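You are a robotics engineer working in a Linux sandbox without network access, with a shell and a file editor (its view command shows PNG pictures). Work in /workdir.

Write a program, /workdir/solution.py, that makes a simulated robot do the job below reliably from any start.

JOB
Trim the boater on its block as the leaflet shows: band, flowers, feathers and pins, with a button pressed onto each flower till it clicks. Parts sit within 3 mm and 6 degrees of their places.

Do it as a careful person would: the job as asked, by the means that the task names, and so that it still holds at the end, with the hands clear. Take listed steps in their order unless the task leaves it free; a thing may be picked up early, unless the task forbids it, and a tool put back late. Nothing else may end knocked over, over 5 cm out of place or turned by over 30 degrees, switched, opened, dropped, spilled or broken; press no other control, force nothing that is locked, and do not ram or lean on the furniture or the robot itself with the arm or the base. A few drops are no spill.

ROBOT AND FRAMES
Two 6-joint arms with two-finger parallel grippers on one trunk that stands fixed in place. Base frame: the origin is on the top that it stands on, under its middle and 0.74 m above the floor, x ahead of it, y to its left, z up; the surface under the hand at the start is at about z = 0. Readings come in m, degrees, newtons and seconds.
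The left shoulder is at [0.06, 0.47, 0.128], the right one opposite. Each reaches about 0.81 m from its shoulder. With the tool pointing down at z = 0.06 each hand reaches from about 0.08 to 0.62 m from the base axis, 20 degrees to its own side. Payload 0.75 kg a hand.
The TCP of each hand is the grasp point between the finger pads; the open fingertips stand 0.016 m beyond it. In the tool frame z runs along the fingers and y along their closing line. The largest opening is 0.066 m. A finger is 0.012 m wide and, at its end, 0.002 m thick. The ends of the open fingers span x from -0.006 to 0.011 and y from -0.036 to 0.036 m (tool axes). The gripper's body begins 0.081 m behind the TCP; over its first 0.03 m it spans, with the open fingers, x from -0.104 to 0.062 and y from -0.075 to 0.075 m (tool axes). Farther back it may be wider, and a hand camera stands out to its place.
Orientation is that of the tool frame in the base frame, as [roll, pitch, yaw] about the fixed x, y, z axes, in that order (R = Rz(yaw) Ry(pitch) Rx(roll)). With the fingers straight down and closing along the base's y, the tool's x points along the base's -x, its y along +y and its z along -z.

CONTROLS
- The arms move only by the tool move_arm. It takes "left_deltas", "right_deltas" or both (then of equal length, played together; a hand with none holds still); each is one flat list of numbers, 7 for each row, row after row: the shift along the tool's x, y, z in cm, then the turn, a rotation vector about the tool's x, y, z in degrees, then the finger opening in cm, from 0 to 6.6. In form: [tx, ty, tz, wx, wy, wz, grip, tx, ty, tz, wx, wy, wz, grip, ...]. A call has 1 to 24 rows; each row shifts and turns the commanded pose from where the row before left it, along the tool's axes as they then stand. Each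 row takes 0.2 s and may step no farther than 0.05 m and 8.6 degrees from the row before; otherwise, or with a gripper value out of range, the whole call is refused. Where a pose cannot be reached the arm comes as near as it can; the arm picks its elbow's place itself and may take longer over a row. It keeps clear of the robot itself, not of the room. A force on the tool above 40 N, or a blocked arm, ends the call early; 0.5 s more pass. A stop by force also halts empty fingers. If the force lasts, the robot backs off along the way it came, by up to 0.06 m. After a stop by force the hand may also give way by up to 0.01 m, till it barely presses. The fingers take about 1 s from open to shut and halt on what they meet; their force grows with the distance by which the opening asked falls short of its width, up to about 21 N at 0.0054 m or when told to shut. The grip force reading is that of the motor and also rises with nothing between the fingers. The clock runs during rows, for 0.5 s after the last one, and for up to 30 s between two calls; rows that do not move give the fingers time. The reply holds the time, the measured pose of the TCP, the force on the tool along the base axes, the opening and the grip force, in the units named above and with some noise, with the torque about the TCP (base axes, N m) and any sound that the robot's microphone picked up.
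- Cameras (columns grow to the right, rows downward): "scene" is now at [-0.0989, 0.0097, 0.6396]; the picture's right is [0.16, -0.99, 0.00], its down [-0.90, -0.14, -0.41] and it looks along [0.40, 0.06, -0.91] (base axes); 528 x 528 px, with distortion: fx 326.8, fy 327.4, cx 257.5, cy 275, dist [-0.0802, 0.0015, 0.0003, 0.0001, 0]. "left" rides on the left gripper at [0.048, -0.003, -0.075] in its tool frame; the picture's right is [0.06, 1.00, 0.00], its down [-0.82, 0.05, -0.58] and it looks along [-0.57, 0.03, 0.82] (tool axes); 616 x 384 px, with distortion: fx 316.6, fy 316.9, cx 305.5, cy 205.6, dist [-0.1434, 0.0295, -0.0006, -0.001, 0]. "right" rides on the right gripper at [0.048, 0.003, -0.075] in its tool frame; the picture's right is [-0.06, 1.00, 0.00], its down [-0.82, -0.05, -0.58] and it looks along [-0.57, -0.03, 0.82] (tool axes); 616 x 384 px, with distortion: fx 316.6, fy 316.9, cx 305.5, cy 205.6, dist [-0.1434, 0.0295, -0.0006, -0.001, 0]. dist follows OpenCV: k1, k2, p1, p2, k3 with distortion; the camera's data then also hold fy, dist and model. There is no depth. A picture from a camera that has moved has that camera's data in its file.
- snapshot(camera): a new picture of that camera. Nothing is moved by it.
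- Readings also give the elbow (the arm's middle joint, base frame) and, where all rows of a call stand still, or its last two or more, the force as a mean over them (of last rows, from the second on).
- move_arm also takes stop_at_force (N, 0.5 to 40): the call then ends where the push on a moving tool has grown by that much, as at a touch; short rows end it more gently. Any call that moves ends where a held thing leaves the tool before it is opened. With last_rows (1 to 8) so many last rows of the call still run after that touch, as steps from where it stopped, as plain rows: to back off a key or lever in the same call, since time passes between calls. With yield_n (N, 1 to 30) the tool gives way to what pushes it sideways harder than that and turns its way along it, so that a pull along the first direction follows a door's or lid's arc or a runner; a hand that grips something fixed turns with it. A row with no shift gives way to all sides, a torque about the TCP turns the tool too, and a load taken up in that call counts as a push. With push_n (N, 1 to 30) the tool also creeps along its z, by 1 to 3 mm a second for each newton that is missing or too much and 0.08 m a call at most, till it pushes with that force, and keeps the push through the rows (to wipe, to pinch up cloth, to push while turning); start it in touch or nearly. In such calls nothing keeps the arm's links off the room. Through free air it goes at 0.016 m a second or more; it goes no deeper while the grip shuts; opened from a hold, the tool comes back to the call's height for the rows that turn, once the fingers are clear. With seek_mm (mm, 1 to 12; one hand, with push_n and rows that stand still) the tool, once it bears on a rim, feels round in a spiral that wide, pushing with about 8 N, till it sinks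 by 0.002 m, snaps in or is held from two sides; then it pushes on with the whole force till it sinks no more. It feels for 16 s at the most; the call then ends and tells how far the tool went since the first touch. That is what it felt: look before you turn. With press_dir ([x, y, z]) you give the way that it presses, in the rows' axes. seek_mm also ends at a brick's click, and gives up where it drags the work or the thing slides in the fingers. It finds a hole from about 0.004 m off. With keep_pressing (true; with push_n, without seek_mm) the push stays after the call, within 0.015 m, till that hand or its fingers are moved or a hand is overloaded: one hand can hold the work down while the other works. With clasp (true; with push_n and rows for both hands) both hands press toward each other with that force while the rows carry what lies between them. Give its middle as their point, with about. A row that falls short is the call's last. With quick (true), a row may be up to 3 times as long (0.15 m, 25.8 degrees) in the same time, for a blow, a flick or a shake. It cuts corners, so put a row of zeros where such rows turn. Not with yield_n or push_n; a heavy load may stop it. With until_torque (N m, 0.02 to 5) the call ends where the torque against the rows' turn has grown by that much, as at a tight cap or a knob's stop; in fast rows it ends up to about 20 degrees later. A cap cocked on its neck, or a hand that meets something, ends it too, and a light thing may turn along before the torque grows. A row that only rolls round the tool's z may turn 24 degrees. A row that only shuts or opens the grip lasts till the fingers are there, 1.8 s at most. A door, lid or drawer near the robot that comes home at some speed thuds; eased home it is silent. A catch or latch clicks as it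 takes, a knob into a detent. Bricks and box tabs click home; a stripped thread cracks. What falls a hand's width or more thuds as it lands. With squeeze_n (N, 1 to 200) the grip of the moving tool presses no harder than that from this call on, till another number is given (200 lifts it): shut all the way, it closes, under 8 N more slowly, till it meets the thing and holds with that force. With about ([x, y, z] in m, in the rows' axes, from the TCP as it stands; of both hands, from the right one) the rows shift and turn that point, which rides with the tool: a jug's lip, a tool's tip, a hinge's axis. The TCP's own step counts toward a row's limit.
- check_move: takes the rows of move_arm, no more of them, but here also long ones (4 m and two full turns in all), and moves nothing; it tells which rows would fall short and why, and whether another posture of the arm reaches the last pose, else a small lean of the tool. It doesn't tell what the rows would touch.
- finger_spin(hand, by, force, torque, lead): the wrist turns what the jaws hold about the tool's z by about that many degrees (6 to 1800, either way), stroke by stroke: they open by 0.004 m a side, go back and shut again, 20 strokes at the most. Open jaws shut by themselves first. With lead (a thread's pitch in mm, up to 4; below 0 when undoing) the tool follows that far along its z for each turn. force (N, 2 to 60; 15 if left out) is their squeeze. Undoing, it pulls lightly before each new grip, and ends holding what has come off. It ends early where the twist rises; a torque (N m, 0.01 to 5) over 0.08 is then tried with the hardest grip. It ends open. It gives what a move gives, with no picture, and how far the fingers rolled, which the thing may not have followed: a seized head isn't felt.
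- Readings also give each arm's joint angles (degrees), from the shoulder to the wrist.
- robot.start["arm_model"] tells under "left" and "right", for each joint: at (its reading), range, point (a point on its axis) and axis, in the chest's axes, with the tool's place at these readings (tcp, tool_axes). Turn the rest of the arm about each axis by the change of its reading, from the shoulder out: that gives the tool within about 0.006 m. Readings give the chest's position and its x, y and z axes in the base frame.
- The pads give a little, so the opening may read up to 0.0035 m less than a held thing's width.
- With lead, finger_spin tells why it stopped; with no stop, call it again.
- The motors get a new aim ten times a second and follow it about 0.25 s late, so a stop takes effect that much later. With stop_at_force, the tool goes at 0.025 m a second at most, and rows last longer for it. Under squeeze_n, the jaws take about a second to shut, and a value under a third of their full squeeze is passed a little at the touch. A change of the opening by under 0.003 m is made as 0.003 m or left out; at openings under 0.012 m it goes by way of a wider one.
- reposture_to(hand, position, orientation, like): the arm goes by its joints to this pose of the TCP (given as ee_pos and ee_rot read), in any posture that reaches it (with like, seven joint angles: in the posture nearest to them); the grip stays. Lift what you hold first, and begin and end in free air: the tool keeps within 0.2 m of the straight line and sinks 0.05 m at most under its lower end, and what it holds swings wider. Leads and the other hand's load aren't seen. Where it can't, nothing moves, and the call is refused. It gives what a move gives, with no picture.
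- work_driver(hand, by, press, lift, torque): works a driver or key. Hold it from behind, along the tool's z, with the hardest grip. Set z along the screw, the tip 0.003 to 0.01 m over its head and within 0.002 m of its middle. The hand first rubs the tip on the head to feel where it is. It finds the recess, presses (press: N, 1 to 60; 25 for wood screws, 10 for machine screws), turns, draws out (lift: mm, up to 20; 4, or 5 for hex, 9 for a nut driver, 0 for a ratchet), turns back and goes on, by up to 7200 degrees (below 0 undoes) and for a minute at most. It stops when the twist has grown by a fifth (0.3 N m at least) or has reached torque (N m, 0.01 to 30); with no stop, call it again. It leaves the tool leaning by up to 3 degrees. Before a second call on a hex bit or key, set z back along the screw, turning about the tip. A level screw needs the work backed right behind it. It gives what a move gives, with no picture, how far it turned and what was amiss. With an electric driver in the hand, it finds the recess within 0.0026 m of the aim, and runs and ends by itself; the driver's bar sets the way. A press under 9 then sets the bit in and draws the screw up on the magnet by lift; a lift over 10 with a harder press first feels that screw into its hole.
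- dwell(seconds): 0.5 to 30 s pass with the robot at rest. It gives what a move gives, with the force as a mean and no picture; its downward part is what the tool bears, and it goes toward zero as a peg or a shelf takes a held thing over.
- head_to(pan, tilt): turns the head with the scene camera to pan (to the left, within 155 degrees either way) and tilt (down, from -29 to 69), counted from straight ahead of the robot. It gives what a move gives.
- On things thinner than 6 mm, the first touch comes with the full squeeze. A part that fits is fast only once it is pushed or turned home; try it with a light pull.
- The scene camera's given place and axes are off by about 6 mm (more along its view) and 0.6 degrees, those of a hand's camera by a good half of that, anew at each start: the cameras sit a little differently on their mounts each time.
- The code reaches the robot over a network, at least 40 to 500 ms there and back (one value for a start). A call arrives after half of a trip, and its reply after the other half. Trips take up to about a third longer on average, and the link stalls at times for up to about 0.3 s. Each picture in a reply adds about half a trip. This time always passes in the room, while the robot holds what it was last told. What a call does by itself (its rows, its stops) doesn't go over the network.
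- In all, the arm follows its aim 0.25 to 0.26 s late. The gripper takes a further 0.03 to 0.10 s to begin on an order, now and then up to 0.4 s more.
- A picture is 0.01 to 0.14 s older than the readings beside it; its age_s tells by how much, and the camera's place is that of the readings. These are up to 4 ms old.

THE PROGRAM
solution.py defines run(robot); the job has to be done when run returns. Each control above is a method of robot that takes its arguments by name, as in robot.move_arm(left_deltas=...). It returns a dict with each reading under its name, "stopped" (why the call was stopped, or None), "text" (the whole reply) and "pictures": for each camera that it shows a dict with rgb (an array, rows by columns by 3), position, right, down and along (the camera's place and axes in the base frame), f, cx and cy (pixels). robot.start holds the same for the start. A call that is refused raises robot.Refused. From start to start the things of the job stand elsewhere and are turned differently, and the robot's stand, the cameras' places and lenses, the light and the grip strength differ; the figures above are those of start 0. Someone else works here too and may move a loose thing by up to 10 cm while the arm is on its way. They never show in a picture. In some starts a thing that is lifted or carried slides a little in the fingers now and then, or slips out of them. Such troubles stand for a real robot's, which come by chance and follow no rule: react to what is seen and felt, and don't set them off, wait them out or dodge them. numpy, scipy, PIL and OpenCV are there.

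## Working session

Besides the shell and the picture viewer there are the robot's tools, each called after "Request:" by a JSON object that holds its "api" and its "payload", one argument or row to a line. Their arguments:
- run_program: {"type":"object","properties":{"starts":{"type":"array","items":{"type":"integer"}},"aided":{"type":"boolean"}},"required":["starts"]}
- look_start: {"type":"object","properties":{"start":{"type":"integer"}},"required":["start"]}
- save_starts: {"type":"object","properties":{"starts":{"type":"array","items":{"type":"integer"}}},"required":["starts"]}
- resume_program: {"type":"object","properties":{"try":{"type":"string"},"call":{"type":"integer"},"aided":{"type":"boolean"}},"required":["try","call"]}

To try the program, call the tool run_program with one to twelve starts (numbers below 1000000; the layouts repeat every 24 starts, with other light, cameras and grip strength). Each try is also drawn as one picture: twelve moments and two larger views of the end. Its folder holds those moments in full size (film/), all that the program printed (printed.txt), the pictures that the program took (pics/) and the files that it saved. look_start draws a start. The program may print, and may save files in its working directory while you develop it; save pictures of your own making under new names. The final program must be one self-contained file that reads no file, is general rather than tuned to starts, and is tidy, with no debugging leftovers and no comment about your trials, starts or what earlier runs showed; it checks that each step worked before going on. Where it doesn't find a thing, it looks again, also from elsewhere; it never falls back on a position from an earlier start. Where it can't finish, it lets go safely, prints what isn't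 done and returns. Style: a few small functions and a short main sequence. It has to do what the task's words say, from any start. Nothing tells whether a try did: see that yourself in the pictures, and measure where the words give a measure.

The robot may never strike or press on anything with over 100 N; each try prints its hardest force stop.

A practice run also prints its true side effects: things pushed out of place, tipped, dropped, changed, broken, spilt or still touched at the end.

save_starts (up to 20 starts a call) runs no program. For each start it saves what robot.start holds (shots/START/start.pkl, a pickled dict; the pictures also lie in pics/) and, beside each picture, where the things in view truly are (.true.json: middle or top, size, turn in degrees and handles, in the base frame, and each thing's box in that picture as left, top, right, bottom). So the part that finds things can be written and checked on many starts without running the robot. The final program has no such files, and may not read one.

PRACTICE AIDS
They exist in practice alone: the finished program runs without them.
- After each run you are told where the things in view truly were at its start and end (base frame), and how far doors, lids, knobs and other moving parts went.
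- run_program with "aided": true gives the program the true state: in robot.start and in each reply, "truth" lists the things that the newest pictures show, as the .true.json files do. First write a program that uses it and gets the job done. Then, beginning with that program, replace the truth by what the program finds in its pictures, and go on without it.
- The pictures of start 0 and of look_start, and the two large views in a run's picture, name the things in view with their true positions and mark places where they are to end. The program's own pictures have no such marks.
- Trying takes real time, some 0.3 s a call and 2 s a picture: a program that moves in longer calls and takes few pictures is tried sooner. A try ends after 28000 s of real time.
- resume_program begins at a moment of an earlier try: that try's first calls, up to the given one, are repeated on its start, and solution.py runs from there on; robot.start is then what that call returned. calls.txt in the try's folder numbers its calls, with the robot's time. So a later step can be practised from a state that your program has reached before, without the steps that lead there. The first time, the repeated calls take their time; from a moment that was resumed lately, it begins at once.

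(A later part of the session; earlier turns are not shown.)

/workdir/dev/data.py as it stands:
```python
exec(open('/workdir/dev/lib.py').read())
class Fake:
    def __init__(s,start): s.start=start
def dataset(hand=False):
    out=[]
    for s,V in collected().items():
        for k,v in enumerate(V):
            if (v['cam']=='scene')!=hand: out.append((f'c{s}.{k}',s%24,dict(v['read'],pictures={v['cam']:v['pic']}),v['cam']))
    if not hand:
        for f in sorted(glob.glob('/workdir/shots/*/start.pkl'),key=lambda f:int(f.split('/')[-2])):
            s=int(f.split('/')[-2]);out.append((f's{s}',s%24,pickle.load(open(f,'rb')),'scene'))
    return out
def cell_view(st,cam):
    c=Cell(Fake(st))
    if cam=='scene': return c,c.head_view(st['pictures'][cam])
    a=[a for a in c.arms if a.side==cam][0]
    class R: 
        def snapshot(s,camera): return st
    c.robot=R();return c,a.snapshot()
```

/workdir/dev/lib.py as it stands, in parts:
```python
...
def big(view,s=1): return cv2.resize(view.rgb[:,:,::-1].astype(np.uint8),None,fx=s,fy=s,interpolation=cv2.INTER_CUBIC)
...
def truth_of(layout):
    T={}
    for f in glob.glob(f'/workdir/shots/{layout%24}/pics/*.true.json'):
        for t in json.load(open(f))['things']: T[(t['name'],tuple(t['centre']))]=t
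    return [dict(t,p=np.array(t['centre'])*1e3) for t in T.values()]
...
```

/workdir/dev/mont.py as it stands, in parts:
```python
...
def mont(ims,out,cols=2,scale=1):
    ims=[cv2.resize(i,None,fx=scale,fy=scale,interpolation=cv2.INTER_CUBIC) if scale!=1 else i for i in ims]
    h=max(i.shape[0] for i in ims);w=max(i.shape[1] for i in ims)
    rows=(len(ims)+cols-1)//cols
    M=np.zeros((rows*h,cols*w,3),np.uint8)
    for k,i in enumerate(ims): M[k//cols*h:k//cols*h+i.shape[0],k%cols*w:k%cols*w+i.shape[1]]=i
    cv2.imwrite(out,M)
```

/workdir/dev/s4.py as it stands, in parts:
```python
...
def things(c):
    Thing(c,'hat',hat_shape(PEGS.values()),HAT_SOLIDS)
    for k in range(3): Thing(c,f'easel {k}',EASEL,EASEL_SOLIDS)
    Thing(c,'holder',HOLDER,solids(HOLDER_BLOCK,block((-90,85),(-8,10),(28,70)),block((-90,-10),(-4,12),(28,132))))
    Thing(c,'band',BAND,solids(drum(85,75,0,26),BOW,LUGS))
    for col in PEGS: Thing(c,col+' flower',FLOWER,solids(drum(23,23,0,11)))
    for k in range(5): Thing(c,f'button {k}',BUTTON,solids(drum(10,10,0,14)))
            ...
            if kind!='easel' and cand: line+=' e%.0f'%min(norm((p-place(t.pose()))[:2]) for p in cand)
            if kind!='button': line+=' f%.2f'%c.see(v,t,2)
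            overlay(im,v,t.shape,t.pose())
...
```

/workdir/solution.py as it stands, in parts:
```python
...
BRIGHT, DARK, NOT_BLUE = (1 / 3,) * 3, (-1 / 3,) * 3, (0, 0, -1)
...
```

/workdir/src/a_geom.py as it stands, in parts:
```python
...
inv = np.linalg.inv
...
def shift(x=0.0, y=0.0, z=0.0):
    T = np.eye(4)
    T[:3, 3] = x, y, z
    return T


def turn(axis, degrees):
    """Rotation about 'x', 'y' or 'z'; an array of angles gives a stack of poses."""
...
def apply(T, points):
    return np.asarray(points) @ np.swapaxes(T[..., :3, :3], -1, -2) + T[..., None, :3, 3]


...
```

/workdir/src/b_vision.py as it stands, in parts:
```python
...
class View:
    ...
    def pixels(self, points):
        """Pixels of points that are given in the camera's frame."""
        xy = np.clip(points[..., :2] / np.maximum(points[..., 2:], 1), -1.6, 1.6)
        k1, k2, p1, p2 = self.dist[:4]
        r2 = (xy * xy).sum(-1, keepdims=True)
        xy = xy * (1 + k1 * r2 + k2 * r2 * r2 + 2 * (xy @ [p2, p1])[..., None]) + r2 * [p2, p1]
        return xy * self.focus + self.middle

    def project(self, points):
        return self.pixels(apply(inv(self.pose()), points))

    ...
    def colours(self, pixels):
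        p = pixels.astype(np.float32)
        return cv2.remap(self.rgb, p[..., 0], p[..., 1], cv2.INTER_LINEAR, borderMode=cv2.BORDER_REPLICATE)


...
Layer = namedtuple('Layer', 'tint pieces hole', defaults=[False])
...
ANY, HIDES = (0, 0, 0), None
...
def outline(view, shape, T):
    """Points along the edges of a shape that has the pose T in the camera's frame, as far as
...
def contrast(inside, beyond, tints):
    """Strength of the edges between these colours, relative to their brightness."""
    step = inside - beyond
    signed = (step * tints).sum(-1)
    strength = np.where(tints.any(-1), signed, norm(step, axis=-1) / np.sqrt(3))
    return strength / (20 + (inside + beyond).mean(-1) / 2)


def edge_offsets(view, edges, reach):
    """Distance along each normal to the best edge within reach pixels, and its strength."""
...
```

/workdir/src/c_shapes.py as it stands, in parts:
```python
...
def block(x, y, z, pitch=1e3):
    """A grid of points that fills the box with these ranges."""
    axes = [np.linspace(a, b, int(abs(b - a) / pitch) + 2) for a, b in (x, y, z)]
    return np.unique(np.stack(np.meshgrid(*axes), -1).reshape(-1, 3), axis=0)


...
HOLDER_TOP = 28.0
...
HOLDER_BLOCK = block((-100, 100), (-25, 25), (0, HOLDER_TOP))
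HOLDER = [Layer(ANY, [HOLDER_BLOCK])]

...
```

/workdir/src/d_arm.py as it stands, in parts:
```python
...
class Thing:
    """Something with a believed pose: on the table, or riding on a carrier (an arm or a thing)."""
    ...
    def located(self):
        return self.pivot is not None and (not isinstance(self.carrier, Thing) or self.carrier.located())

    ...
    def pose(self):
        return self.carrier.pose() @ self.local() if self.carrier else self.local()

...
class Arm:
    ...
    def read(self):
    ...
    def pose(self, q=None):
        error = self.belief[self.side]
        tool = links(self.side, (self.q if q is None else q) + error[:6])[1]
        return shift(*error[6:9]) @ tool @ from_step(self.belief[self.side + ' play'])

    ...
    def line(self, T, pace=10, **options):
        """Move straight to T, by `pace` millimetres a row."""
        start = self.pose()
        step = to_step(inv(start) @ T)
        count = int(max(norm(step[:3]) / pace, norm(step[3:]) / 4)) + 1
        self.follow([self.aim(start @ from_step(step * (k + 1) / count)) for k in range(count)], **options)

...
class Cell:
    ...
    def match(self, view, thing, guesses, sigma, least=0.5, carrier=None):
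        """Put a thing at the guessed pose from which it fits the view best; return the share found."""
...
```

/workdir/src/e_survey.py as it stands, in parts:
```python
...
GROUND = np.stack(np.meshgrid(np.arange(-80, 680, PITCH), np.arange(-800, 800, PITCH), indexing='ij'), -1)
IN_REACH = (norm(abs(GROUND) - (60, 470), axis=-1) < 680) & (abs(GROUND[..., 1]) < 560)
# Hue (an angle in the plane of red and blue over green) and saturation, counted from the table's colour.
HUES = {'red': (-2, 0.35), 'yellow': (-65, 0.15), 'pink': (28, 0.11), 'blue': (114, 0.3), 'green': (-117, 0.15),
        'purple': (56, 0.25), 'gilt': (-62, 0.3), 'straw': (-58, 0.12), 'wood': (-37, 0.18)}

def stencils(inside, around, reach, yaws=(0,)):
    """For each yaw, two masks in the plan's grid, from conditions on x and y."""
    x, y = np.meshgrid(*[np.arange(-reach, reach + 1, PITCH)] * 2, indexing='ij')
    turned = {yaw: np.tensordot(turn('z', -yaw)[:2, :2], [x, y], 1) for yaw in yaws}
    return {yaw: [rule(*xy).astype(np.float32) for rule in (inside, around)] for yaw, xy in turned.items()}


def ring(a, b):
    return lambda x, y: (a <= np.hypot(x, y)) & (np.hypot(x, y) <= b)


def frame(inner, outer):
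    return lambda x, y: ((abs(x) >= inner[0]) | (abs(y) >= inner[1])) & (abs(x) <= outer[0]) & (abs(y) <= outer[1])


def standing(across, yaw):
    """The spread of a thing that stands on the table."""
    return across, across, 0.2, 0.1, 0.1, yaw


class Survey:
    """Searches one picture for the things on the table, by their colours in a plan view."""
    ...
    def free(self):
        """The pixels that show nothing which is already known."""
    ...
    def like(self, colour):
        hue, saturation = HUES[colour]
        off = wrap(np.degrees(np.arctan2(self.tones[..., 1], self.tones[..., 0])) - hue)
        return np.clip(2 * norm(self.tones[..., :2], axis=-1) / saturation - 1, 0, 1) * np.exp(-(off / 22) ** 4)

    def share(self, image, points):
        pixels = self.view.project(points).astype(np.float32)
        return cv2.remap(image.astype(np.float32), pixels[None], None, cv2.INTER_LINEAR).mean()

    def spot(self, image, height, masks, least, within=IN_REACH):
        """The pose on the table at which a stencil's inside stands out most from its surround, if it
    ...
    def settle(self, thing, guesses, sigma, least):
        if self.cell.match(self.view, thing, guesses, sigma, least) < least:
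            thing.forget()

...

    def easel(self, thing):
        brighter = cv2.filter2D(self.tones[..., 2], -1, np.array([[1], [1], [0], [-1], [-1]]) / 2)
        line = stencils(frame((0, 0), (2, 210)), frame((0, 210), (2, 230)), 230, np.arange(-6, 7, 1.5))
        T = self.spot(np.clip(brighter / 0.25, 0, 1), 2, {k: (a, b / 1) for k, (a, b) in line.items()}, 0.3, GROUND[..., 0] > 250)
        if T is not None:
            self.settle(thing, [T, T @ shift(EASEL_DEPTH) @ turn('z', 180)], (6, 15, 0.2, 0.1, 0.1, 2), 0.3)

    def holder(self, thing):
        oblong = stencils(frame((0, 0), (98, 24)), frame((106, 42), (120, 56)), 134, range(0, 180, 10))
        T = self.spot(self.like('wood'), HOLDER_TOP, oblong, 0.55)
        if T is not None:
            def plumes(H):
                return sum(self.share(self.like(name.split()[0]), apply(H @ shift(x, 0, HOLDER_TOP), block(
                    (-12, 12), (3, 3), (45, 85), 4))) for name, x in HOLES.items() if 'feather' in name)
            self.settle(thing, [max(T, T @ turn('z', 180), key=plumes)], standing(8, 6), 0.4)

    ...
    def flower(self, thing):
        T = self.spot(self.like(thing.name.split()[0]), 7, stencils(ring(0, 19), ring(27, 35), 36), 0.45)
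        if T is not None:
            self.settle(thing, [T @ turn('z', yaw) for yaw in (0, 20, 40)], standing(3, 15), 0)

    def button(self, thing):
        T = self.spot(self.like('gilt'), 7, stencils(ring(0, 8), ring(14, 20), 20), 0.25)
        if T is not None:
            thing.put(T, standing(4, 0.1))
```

View /workdir/pics/a.png

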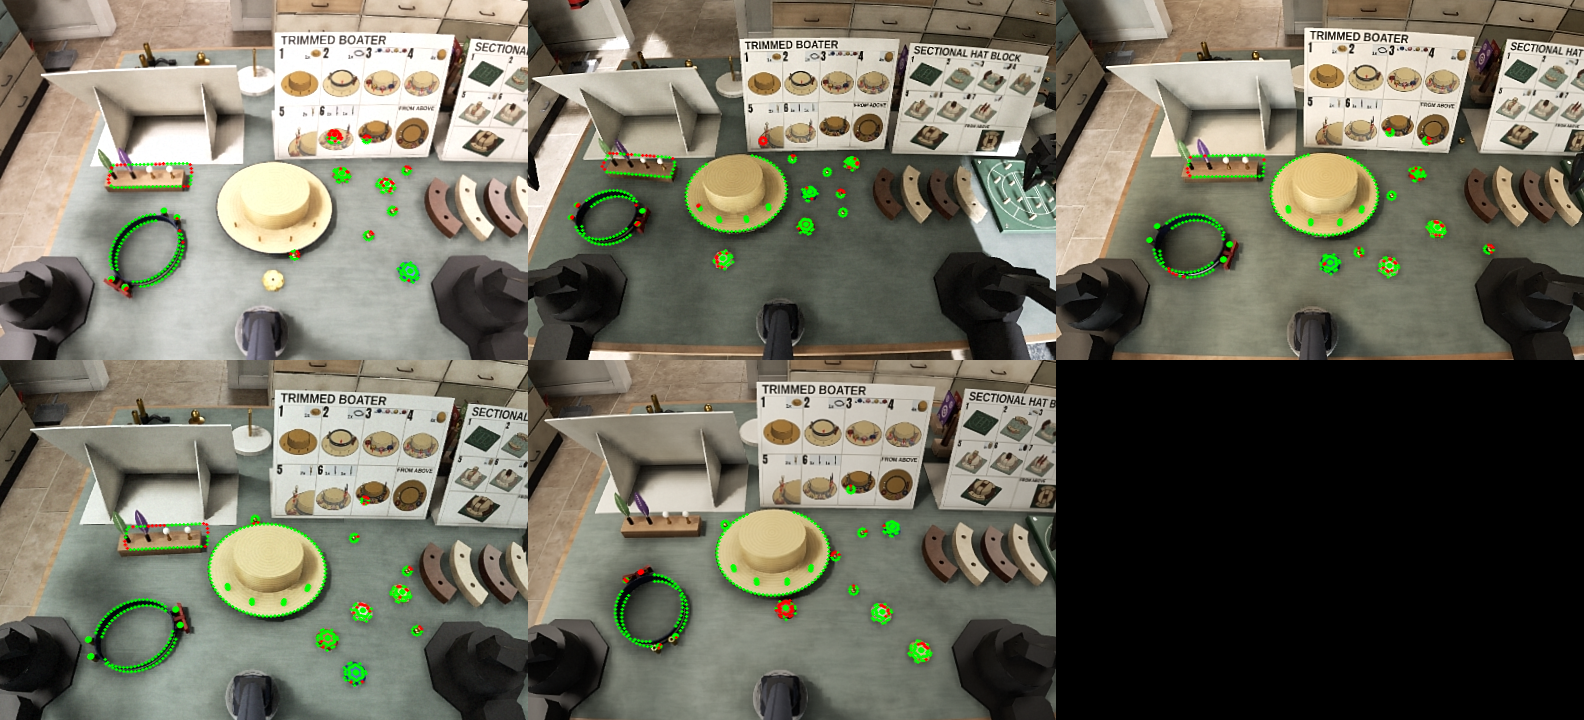

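```bash
cd /workdir; python3 - <<'E'
import re
p='src/e_survey.py';s=open(p).read()
s=s.replace("""# Hue (an angle in the plane of red and blue over green) and saturation, counted from the table's colour.
HUES = {'red': (-2, 0.35), 'yellow': (-65, 0.15), 'pink': (28, 0.11), 'blue': (114, 0.3), 'green': (-117, 0.15),
        'purple': (56, 0.25), 'gilt': (-62, 0.3), 'straw': (-58, 0.12), 'wood': (-37, 0.18)}""",
"""# Hue (an angle in the plane of red and blue over green), its leeway and saturation, counted from the table's colour.
HUES = {'red': (-2, 20, 0.35), 'yellow': (-74, 30, 0.13), 'pink': (35, 30, 0.1), 'blue': (114, 22, 0.3),
        'green': (-117, 22, 0.15), 'purple': (56, 22, 0.25), 'gilt': (-62, 22, 0.3), 'straw': (-70, 35, 0.1),
        'wood': (-37, 22, 0.18)}""")
s=s.replace("hue, saturation = HUES","hue, leeway, saturation = HUES").replace("(off / 22)","(off / leeway)")
s=s.replace("""        line = stencils(frame((0, 0), (2, 210)), frame((0, 210), (2, 230)), 230, np.arange(-6, 7, 1.5))
        T = self.spot(np.clip(brighter / 0.25, 0, 1), 2, {k: (a, b / 1) for k, (a, b) in line.items()}, 0.3, GROUND[..., 0] > 250)
""","""        line = stencils(frame((0, 0), (2, 210)), frame((8, 210), (8, 230)), 230, np.arange(-6, 7, 1.5))
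        T = self.spot(np.clip(brighter / 0.25, 0, 1), 2, line, 0.3, GROUND[..., 0] > 250)
""")
s=s.replace("frame((0, 0), (98, 24)), frame((106, 42), (120, 56)), 134","frame((0, 0), (100, 30)), frame((110, 44), (124, 58)), 138").replace("self.like('wood'), HOLDER_TOP,","self.like('wood'), HOLDER_TOP / 2,").replace("standing(8, 6), 0.4)","standing(5, 5), 0.4)")
open(p,'w').write(s)
p='src/c_shapes.py';s=open(p).read()
s=s.replace("HOLDER = [Layer(ANY, [HOLDER_BLOCK])]","HOLDER = [Layer((1.5, -1, -0.5), [HOLDER_BLOCK])]")
open(p,'w').write(s)
E
python3 dev/s4.py
```

```text
c26.0 hat 0.96 e8 f1.00 | eas 0.81 f0.82 | eas 0.88 f0.72 | eas 0.79 f0.44 | hol 0.98 e9 f0.96 | ban 0.68 e8 f0.99 | red 0.99 e6 f0.94 | yel 0.85 e6 f0.71 | pin 0.58 e6 f0.80 | blu 1.00 e5 f0.98 | but 0.97 e6 | but 0.97 e7 | but 0.96 e8 | but 0.96 e6 | but 0.31 e613 |  6.2s
c28.0 hat 0.94 e12 f0.97 | eas 0.80 f1.00 | eas 0.79 f0.89 | eas 0.75 f0.93 | hol 0.93 e14 f0.96 | ban 0.57 e13 f0.83 | red 0.99 e14 f1.00 | yel 0.69 e16 f0.90 | pin 0.90 e12 f0.81 | blu 0.99 e15 f0.95 | but 0.93 e15 | but 0.88 e14 | but 0.87 e16 | but 0.87 e15 | but 0.47 e166 |  5.1s
c36.0 hat 0.95 e5 f1.00 | eas 0.89 f1.00 | eas 0.90 f0.53 | eas 0.78 f0.81 | hol 0.97 e4 f0.92 | ban 0.46 e4 f0.95 | red 0.97 e3 f0.87 | yel 0.90 e4 f0.84 | pin 0.97 e5 f0.83 | blu 1.00 e5 f0.98 | but 0.87 e5 | but 0.84 e5 | but 0.82 e8 | but 0.44 e155 | but 0.40 e174 |  5.1s
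c37.0 hat 0.95 e6 f1.00 | eas 0.81 f0.81 | eas 0.78 f0.60 | eas 0.79 f0.88 | hol 0.96 e16 f0.96 | ban 0.55 e16 f1.00 | red 1.00 e11 f1.00 | yel 0.93 e11 f0.88 | pin 0.96 e11 f0.82 | blu 1.00 e11 f0.96 | but 0.93 e15 | but 0.92 e13 | but 0.91 e13 | but 0.90 e12 | but 0.32 e111 |  5.0s
c40.0 hat 0.91 e10 f1.00 | eas 0.88 f1.00 | eas 0.87 f0.97 | eas 0.83 f0.51 | hol 0.97 e16 f0.94 | ban 0.52 e9 f0.85 | red 0.98 e12 f0.40 | yel 0.95 e11 f0.84 | pin 0.95 e11 f0.85 | blu 0.99 e14 f0.98 | but 0.97 e12 | but 0.94 e13 | but 0.94 e14 | but 0.88 e16 | but 0.48 e355 |  5.1s
```

View /workdir/pics/a.png

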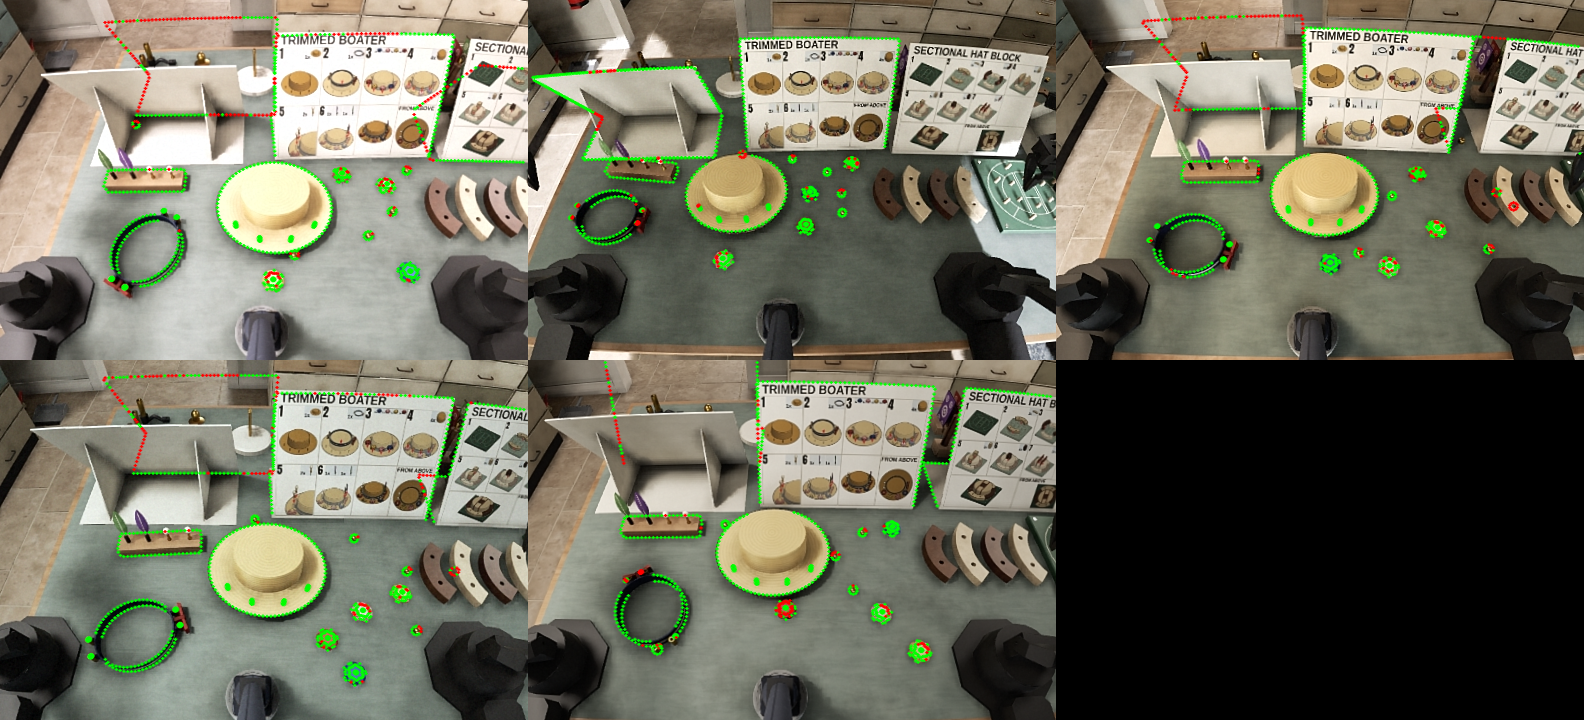

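```bash
cd /workdir; python3 - <<'E'
p='src/e_survey.py';s=open(p).read()
a=s.index("    def easel(self");b=s.index("    def holder(self")
s=s[:a]+'''    def easel(self, thing):
        """An easel close behind the hat, by its white front edge. One that shows no print faces away."""
        brighter = cv2.filter2D(self.tones[..., 2], -1, np.array([[1], [1], [0], [-1], [-1]]) / 2)
        line = stencils(frame((0, 0), (2, 210)), frame((8, 210), (8, 230)), 230, np.arange(-6, 7, 1.5))
        behind = abs(GROUND[..., 0] - self.cell['hat'].pose()[0, 3] - 140) < 70
        T = self.spot(np.clip(brighter / 0.2, 0, 1), 2, line, 0.3, behind)
        if T is not None:
            face = apply(T @ turn('y', 30), block((0, 0), (-190, 190), (20, 170), 6))
            printed = self.share(abs(cv2.Laplacian(self.tones[..., 2], -1, ksize=3)) > 0.6, face) > 0.15
            self.last2 = self.share(abs(cv2.Laplacian(self.tones[..., 2], -1, ksize=3)) > 0.6, face)
            T = T if printed else T @ shift(EASEL_DEPTH) @ turn('z', 180)
            self.cell.match(self.view, thing, [T @ shift(0, y) for y in (0, -40, 40)], (4, 15, 0.2, 0.1, 0.1, 1.5))

'''+s[b:]
s=s.replace("""        return cv2.remap(image.astype(np.float32), pixels[None], None, cv2.INTER_LINEAR).mean()""","""        found, shown = (cv2.remap(layer.astype(np.float32), pixels[None], None, cv2.INTER_LINEAR).sum()
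                        for layer in (image, np.ones_like(image)))
        return found / max(shown, 1)""")
s=s.replace("self.settle(thing, [T @ turn('z', yaw) for yaw in (0, 20, 40)], standing(3, 15), 0)","self.cell.match(self.view, thing, [T @ turn('z', yaw) for yaw in (0, 20, 40)], standing(3, 15))")
s=s.replace("ring(14, 20), 20), 0.25)","ring(14, 20), 20), 0.55)")
open(p,'w').write(s)
p='dev/s4.py';s=open(p).read()
s=s.replace("""    for k in range(3): Thing(c,f'easel {k}',EASEL,EASEL_SOLIDS)\n""","").replace("    Thing(c,'band'","""    for k in range(3): Thing(c,f'easel {k}',EASEL,EASEL_SOLIDS)\n    Thing(c,'band'""")
s=s.replace("            if kind!='button'","            if kind=='easel': line+=' p%.2f y%.0f'%(s.last2,t.pose()[1,3]-c['hat'].pose()[1,3])\n            if kind!='button'")
open(p,'w').write(s)
E
python3 dev/s4.py
```

```text
c26.0 hat 0.96 e8 f1.00 | hol 0.98 e9 f0.96 | eas 0.92 p0.09 y204 f0.80 | eas 0.81 p0.23 y-219 f0.83 | eas 0.91 p0.31 y-578 f0.92 | ban 0.67 e14 f0.99 | red 0.99 e11 f0.94 | yel 0.85 e9 f0.73 | pin 0.57 e10 f0.80 | blu 1.00 e8 f0.98 | but 0.97 e9 | but 0.97 e7 | but 0.97 e8 | but 0.94 e6 | but 0.55 -- |  5.7s
c28.0 hat 0.94 e12 f0.97 | hol 0.94 e14 f0.96 | eas 0.86 p0.16 y290 f0.51 | eas 0.77 p0.35 y-228 f1.00 | eas 0.75 p0.33 y-670 f0.97 | ban 0.58 e15 f0.85 | red 0.99 e12 f0.96 | yel 0.69 e14 f0.82 | pin 0.90 e12 f0.81 | blu 0.99 e13 f0.95 | but 0.93 e13 | but 0.89 e12 | but 0.87 e14 | but 0.87 e12 | but 0.55 -- |  6.3s
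c36.0 hat 0.95 e5 f1.00 | hol 0.97 e8 f0.92 | eas 0.88 p0.33 y-152 f1.00 | eas 0.79 p0.18 y156 f0.57 | eas 0.79 p0.35 y-582 f0.84 | ban 0.46 e6 f0.96 | red 0.97 e5 f0.87 | yel 0.91 e5 f0.86 | pin 0.97 e6 f0.81 | blu 1.00 e6 f0.96 | but 0.88 e5 | but 0.84 e5 | but 0.81 e8 | but 0.55 -- | but 0.55 -- |  5.9s
c37.0 hat 0.95 e6 f1.00 | hol 0.96 e9 f0.94 | eas 0.92 p0.13 y190 f0.80 | eas 0.89 p0.33 y-224 f1.00 | eas 0.82 p0.34 y-672 f0.84 | ban 0.55 e9 f1.00 | red 1.00 e4 f1.00 | yel 0.94 e4 f0.86 | pin 0.97 e4 f0.80 | blu 1.00 e6 f0.96 | but 0.92 e2 | but 0.91 e7 | but 0.90 e6 | but 0.55 -- | but 0.55 -- |  5.3s
c40.0 hat 0.91 e10 f1.00 | hol 0.97 e12 f0.94 | eas 0.90 p0.40 y-669 f1.00 | eas 0.87 p0.31 y-171 f0.97 | eas 0.85 p0.15 y293 f0.96 | ban 0.52 e10 f0.83 | red 0.98 e11 f0.47 | yel 0.96 e8 f0.82 | pin 0.96 e9 f0.83 | blu 0.99 e13 f0.96 | but 0.97 e11 | but 0.94 e12 | but 0.93 e13 | but 0.89 e15 | but 0.55 -- |  5.4s
```

View /workdir/pics/a.png

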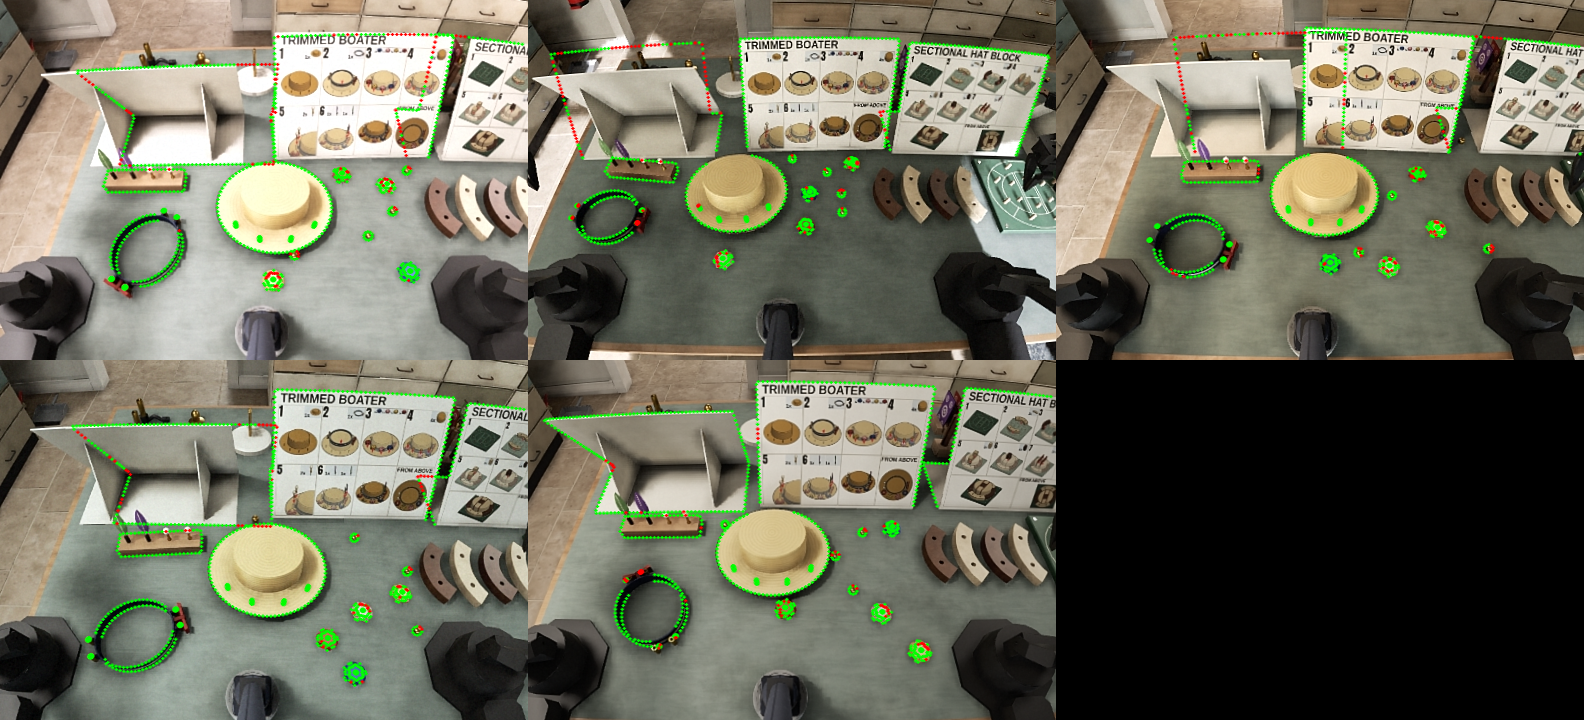

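```bash
cd /workdir; python3 - <<'E'
p='src/e_survey.py';s=open(p).read()
a=s.index("    def easel(self");b=s.index("    def holder(self")
s=s[:a]+'''    def easel(self, thing):
        """An easel close behind the hat: its white front edge first, then its outline along that line."""
        def support(T):
            edges = outline(self.view, EASEL, inv(self.view.pose()) @ T)
            return np.sum((edge_offsets(self.view, edges, 2.5)[1] > 0.08) - 0.6) if len(edges.points) else -np.inf

        brighter = cv2.filter2D(self.tones[..., 2], -1, np.array([[1], [1], [0], [-1], [-1]]) / 2)
        line = stencils(frame((0, 0), (2, 210)), frame((8, 210), (8, 230)), 230, np.arange(-6, 7, 1.5))
        behind = abs(GROUND[..., 0] - self.cell['hat'].pose()[0, 3] - 140) < 70
        T = self.spot(np.clip(brighter / 0.2, 0, 1), 2, line, 0.3, behind)
        if T is not None:
            ways = np.eye(4), shift(EASEL_DEPTH) @ turn('z', 180)
            T = max((T @ shift(0, y) @ way for y in range(-180, 181, 6) for way in ways), key=support)
            self.last2 = support(T)
            self.cell.match(self.view, thing, [T], standing(5, 1.5))

'''+s[b:]
open(p,'w').write(s)
E
python3 dev/s4.py | cut -c1-150
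```

```text
c26.0 hat 0.96 e8 f1.00 | hol 0.98 e9 f0.96 | eas 0.92 p46.20 y288 f0.95 | eas 0.81 p36.80 y-219 f0.80 | eas 0.88 p18.40 y-671 f0.87 | ban 0.68 e12 f0
c28.0 hat 0.94 e12 f0.97 | hol 0.94 e14 f0.96 | eas 0.86 p51.60 y294 f0.89 | eas 0.78 p38.00 y-227 f1.00 | eas 0.77 p52.00 y294 f0.94 | ban 0.57 e12 f
c36.0 hat 0.95 e5 f1.00 | hol 0.97 e8 f0.92 | eas 0.88 p38.00 y-153 f1.00 | eas 0.80 p25.40 y206 f0.85 | eas 0.82 p56.00 y290 f1.00 | ban 0.46 e7 f0.9
c37.0 hat 0.95 e6 f1.00 | hol 0.96 e9 f0.94 | eas 0.92 p47.80 y289 f0.92 | eas 0.80 p18.20 y-675 f0.67 | eas 0.76 p38.80 y-224 f1.00 | ban 0.54 e9 f0.
c40.0 hat 0.91 e10 f1.00 | hol 0.97 e12 f0.94 | eas 0.90 p24.80 y-617 f0.59 | eas 0.90 p32.60 y-172 f0.97 | eas 0.86 p54.00 y290 f0.97 | ban 0.52 e4 f
```

View /workdir/pics/a.png

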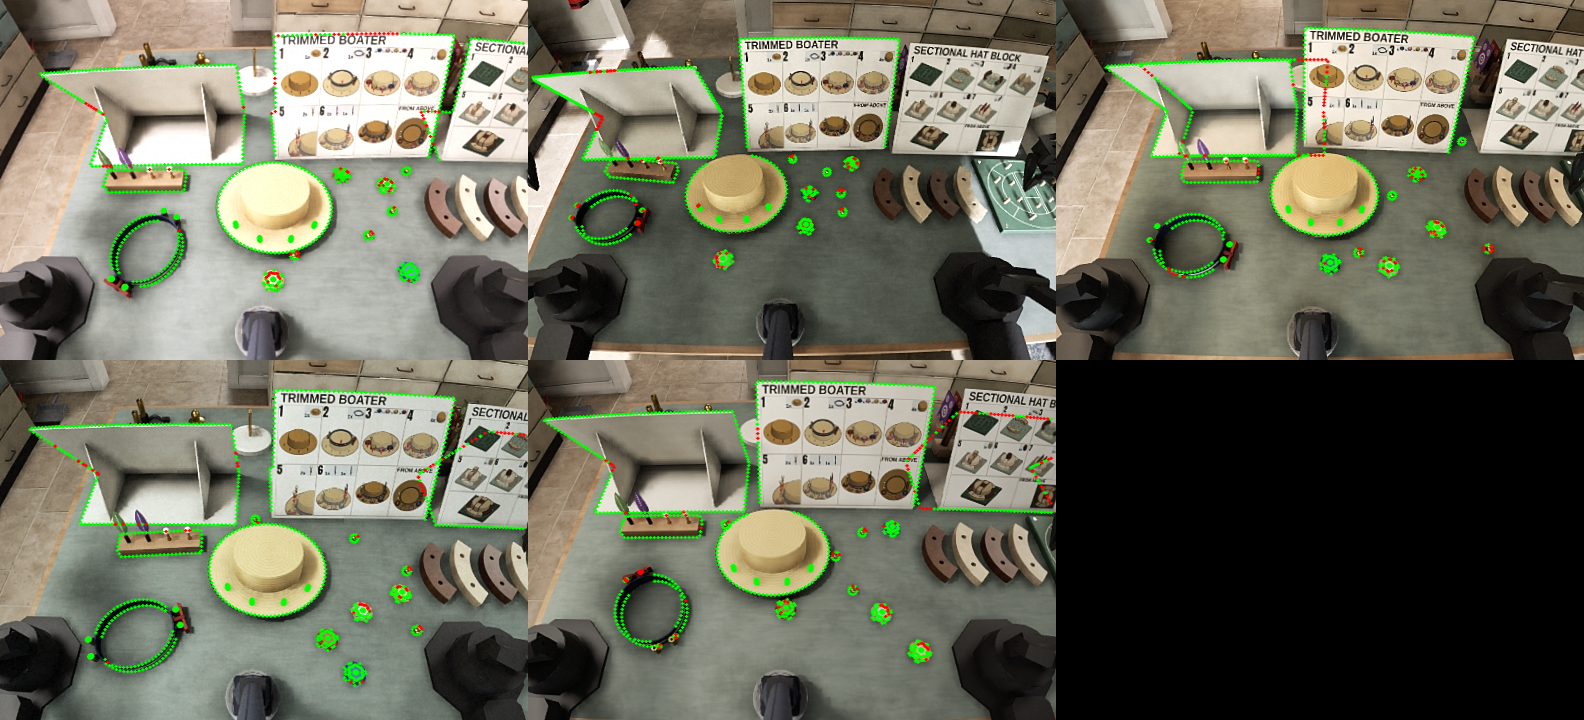

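```bash
cd /workdir; python3 - <<'E'
p='src/e_survey.py';s=open(p).read()
a=s.index("    def easel(self");b=s.index("    def holder(self")
s=s[:a]+'''    def easel(self, thing):
        """An easel close behind the hat: its white front edge first, then its outline along that line."""
        def support(T):
            edges = outline(self.view, EASEL, inv(self.view.pose()) @ T)
            if not len(edges.points) or any(abs(T[1, 3] - y) < EASEL_WIDTH - 10 for y in taken):
                return -np.inf
            sides = (self.view.colours(self.view.pixels(edges.points)[None] + k * edges.normals) for k in (-2, 2))
            return np.clip(contrast(*sides, np.array(BRIGHT)) / 0.2 - 0.3, -0.7, 0.7).sum()

        taken = [t.pose()[1, 3] for t in self.cell.things.values() if t.shape is EASEL and t.located()]
        behind = abs(GROUND[..., 0] - self.cell['hat'].pose()[0, 3] - 140) < 70
        behind &= (abs(GROUND[..., 1:] - taken) > EASEL_WIDTH - 40).all(-1)
        brighter = cv2.filter2D(self.tones[..., 2], -1, np.array([[1], [1], [0], [-1], [-1]]) / 2)
        line = stencils(frame((0, 0), (2, 210)), frame((8, 210), (8, 230)), 230, np.arange(-6, 7, 1.5))
        T = self.spot(np.clip(brighter / 0.2, 0, 1), 2, line, 0.4, behind)
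        if T is not None:
            ways = np.eye(4), shift(EASEL_DEPTH) @ turn('z', 180)
            T = max((T @ shift(0, y) @ way for y in range(-180, 181, 6) for way in ways), key=support)
            self.last2 = support(T)
            self.cell.match(self.view, thing, [T], standing(5, 1.5))

'''+s[b:]
open(p,'w').write(s)
E
python3 dev/s4.py | cut -c1-150; python3 dev/s4.py s0 s1 s2 s3 s5 s6 s8 s9 s48 s49 s50 s51 | cut -c1-330
```

```text
c26.0 hat 0.96 e8 f1.00 | hol 0.98 e9 f0.96 | eas 0.92 p65.11 y288 f0.95 | eas 0.81 p65.18 y-219 f0.80 | eas 0.85 p26.33 y-671 f0.86 | ban 0.68 e12 f0
c28.0 hat 0.94 e12 f0.97 | hol 0.94 e14 f0.96 | eas 0.86 p69.22 y293 f0.89 | eas 0.78 p66.50 y-227 f1.00 | eas 0.74 p60.64 y-668 f0.96 | ban 0.58 e14 
c36.0 hat 0.95 e5 f1.00 | hol 0.97 e8 f0.92 | eas 0.88 p66.50 y-153 f1.00 | eas 0.79 p38.50 y-670 f1.00 | eas 0.80 p74.85 y292 f0.99 | ban 0.46 e10 f0
c37.0 hat 0.95 e6 f1.00 | hol 0.96 e9 f0.94 | eas 0.92 p68.29 y289 f0.92 | eas 0.80 p27.25 y-672 f0.81 | eas 0.75 p68.60 y-226 f0.84 | ban 0.55 e11 f1
c40.0 hat 0.91 e10 f1.00 | hol 0.97 e12 f0.94 | eas 0.90 p39.24 y-669 f1.00 | eas 0.88 p57.16 y-171 f0.97 | eas 0.85 p60.33 y293 f0.95 | ban 0.52 e8 f
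s0 hat 0.96 e4 f1.00 | hol 0.96 e7 f0.94 | eas 0.91 p23.59 y289 f0.80 | eas 0.79 p25.41 y-171 f0.70 | eas 0.40 -- | ban 0.66 e12 f0.94 | red 1.00 e4 f1.00 | yel 0.94 e6 f0.85 | pin 0.97 e3 f0.80 | blu 0.99 e3 f0.98 | but 0.94 e4 | but 0.93 e1 | but 0.93 e4 | but 0.55 -- | but 0.55 -- |  6.0s
s1 hat 0.91 e8 f1.00 | hol 0.97 e11 f0.93 | eas 0.93 p19.31 y-526 f0.56 | eas 0.90 p25.15 y289 f0.74 | eas 0.78 p-inf y-337 f0.55 | ban 0.55 e11 f0.84 | red 1.00 e11 f0.98 | yel 0.95 e12 f0.87 | pin 0.85 e10 f0.75 | blu 0.98 e10 f0.96 | but 0.94 e10 | but 0.94 e12 | but 0.94 e11 | but 0.92 e9 | but 0.73 e241 |  6.8s
s2 hat 0.95 e7 f1.00 | hol 0.97 e4 f0.89 | eas 0.94 p54.45 y290 f0.82 | eas 0.79 p36.55 y-219 f0.71 | eas 0.43 p17.60 y-672 f0.63 | ban 0.69 e9 f0.98 | red 0.98 e7 f0.96 | yel 0.98 e7 f0.81 | pin 0.91 e8 f0.85 | blu 1.00 e8 f1.00 | but 0.91 e6 | but 0.90 e9 | but 0.89 e6 | but 0.87 e5 | but 0.55 -- |  5.8s
s3 hat 0.95 e9 f1.00 | hol 0.98 e11 f0.91 | eas 0.98 p16.00 y-666 f0.62 | eas 0.79 p45.42 y-216 f0.79 | eas 0.75 p-3.18 y300 f0.59 | ban 0.52 -- | red 0.99 e12 f0.92 | yel 0.85 e9 f0.91 | pin 0.95 e11 f0.73 | blu 1.00 e9 f0.98 | but 0.98 e14 | but 0.94 e12 | but 0.93 e12 | but 0.93 e10 | but 0.86 e365 |  5.6s
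s5 hat 0.98 e8 f0.99 | hol 0.99 f0.94 | eas 0.95 p33.50 y289 f0.72 | eas 0.86 p34.46 y-223 f0.72 | eas 0.83 p24.68 y-676 f0.47 | ban 0.56 e1 f0.80 | red 1.00 e9 f0.92 | yel 0.84 e9 f0.71 | pin 0.90 e10 f0.80 | blu 1.00 e11 f0.96 | but 0.93 e12 | but 0.90 e11 | but 0.89 e11 | but 0.87 e12 | but 0.56 e248 |  5.7s
s6 hat 0.96 e0 f1.00 | hol 0.93 e1 f0.95 | eas 0.96 p36.93 y-189 f0.82 | eas 0.95 p32.71 y292 f0.76 | eas 0.85 p17.00 y-684 f0.67 | ban 0.47 -- | red 1.00 e2 f0.94 | yel 0.86 e3 f0.74 | pin 0.97 e1 f0.61 | blu 0.93 e1 f0.75 | but 0.96 e1 | but 0.95 e1 | but 0.94 e2 | but 0.88 e4 | but 0.71 e301 |  5.4s
s8 hat 0.94 e10 f1.00 | hol 0.98 e11 f1.00 | eas 0.93 p29.34 y199 f0.67 | eas 0.98 p12.77 y-223 f0.58 | eas 0.84 p32.38 y-667 f0.95 | ban 0.58 e3 f0.77 | red 1.00 e8 f0.94 | yel 0.97 e11 f0.85 | pin 0.95 e12 f0.71 | blu 1.00 e10 f0.95 | but 0.99 e9 | but 0.97 e11 | but 0.94 e12 | but 0.91 e9 | but 0.55 -- |  5.6s
s9 hat 0.75 e8 f0.97 | hol 0.86 e7 f0.96 | eas 0.94 p47.63 y288 f0.75 | eas 0.84 p11.94 y-155 f0.65 | eas 0.74 p14.70 y-673 f0.76 | ban 0.52 e13 f0.78 | red 0.99 e7 f0.96 | yel 0.84 e7 f0.76 | pin 0.95 e6 f0.67 | blu 0.98 e6 f0.93 | but 0.93 e8 | but 0.88 e8 | but 0.87 e6 | but 0.84 e8 | but 0.59 e162 |  6.7s
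s48 hat 0.97 e6 f1.00 | hol 0.98 e7 f0.91 | eas 0.95 p60.97 y292 f0.91 | eas 0.72 p13.85 y-170 f0.79 | eas 0.40 -- | ban 0.63 e9 f0.91 | red 1.00 e5 f0.95 | yel 0.96 e4 f0.80 | pin 0.99 e5 f0.75 | blu 0.78 e4 f0.62 | but 0.99 e4 | but 0.95 e5 | but 0.93 e3 | but 0.57 e215 | but 0.55 -- |  5.8s
s49 hat 0.87 e3 f0.95 | hol 0.97 e3 f0.88 | eas 0.95 p37.05 y-183 f0.78 | eas 0.88 p21.49 y295 f0.76 | eas 0.86 p15.87 y-670 f0.83 | ban 0.63 e7 f0.94 | red 1.00 e5 f0.96 | yel 0.99 e7 f0.73 | pin 0.78 e5 f0.86 | blu 1.00 e5 f0.92 | but 0.95 e4 | but 0.87 e5 | but 0.86 e6 | but 0.83 e5 | but 0.55 -- |  5.3s
s50 hat 0.91 e1 f1.00 | hol 0.95 e4 f0.92 | eas 0.92 p65.59 y293 f0.94 | eas 0.79 p28.20 y-216 f0.64 | eas 0.40 -- | ban 0.65 e4 f1.00 | red 0.97 e3 f0.94 | yel 0.98 e2 f0.94 | pin 0.88 e4 f0.86 | blu 0.99 e3 f0.98 | but 0.90 e4 | but 0.80 e2 | but 0.55 -- | but 0.55 -- | but 0.55 -- |  5.4s
s51 hat 0.89 e7 f0.99 | hol 0.94 e10 f0.88 | eas 0.95 p18.51 y-565 f0.65 | eas 0.79 p21.48 y-73 f0.58 | eas 0.40 -- | ban 0.50 e736 f0.61 | red 0.99 e7 f0.96 | yel 0.96 e10 f0.89 | pin 0.92 e10 f0.87 | blu 1.00 e10 f0.93 | but 0.90 e8 | but 0.81 e6 | but 0.81 e10 | but 0.80 e10 | but 0.74 e177 |  5.2s
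```

View /workdir/pics/a.png

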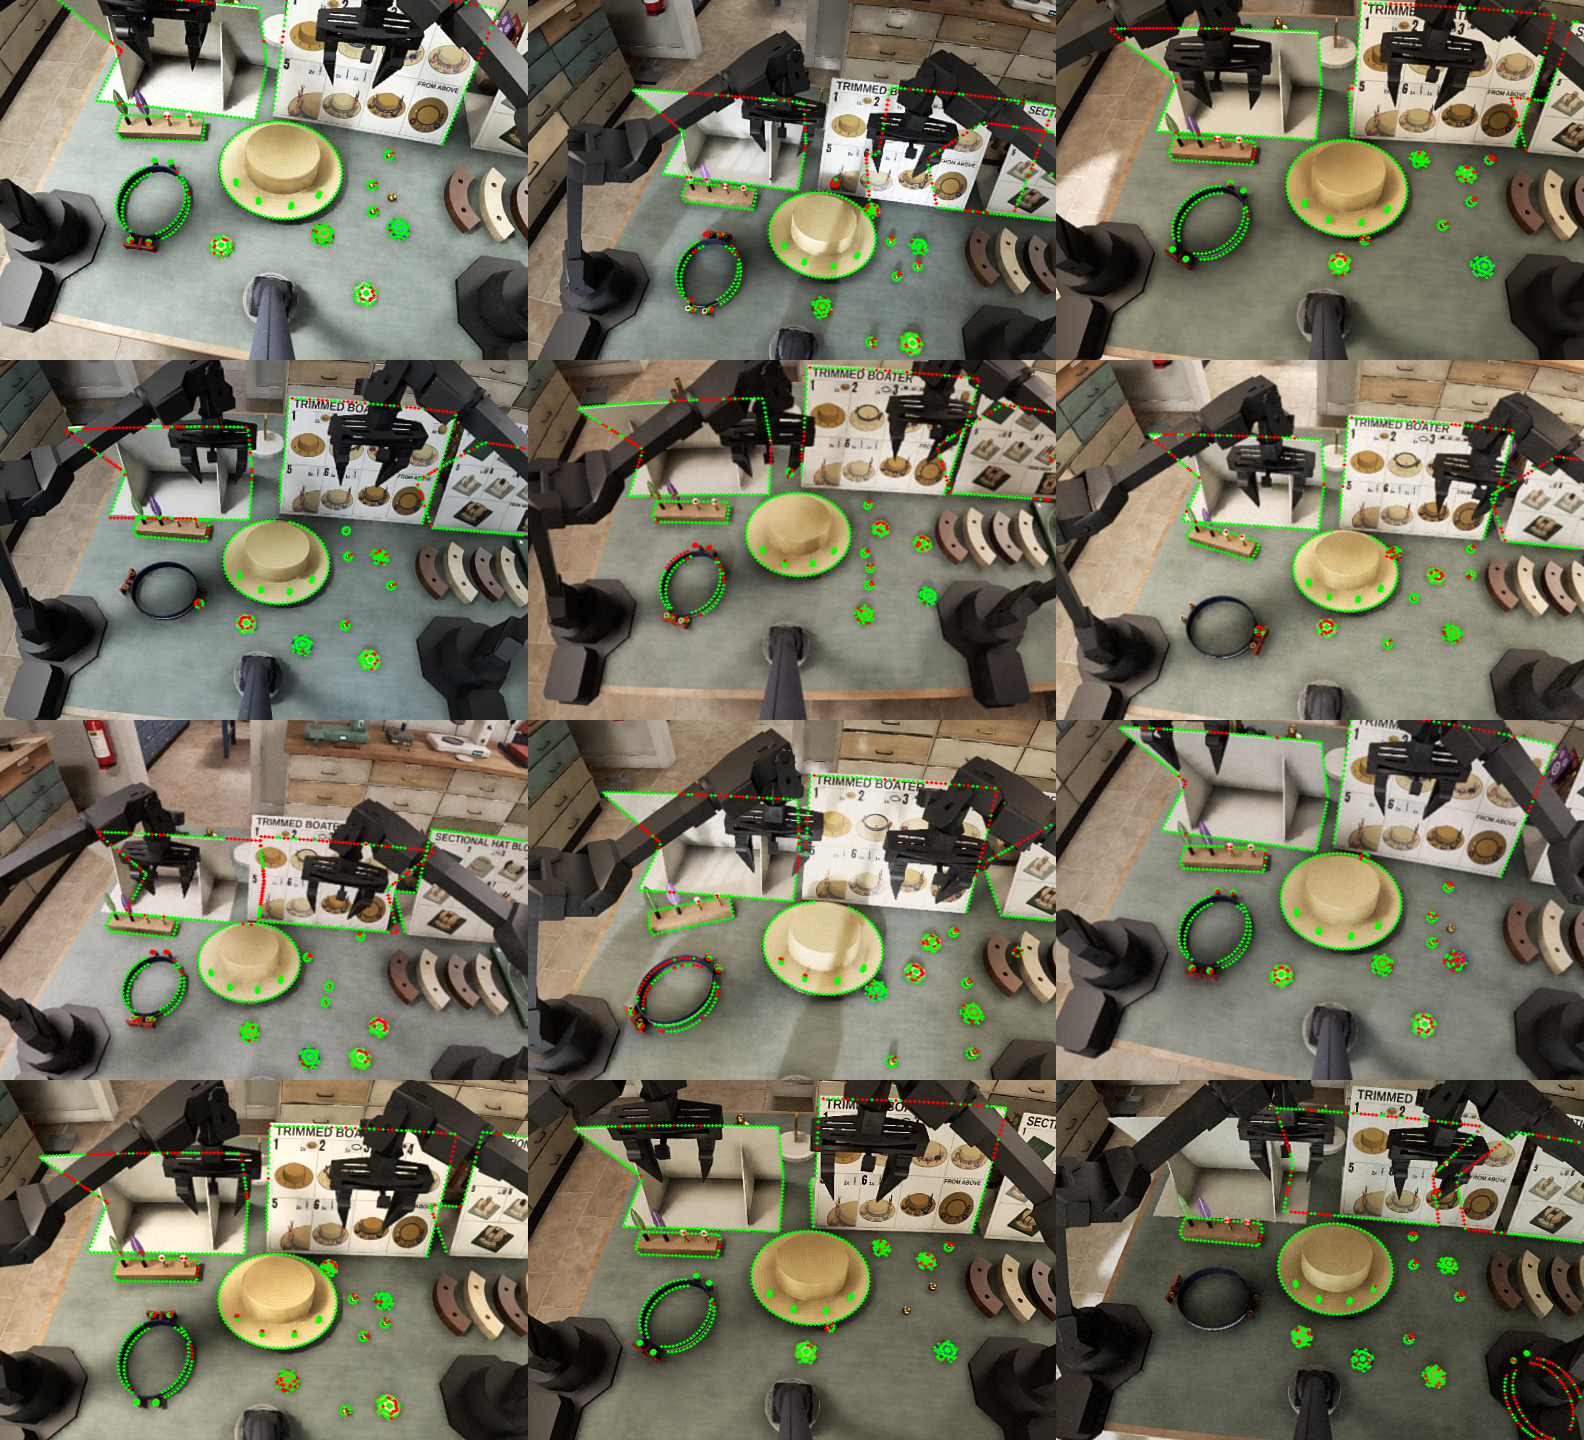

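```bash
cd /workdir; cat > dev/s5.py <<'E'
exec(open('/workdir/dev/data.py').read())
ims=[]
for name,l,st,cam in dataset():
    if name not in sys.argv[1:]: continue
    c,v=cell_view(st,cam);s=Survey(c,v);g=s.like('gilt');fr=s.free()
    for t in truth_of(l):
        if 'button' in t['name']:
            u,w=v.project(t['p'][None])[0].round().astype(int)
            cr=lambda im:cv2.resize(np.ascontiguousarray(im[w-14:w+14,u-14:u+14]),None,fx=4,fy=4,interpolation=cv2.INTER_NEAREST)
            ims.append(np.vstack([cr(big(v)),cr(np.dstack([(1-fr)*120,g*255,g*255]).astype(np.uint8))]))
mont(ims,'pics/a.png',12)
E
python3 dev/s5.py s0 s48 s50 c36.0 c37.0 c26.0
```

```text
(no output)
```

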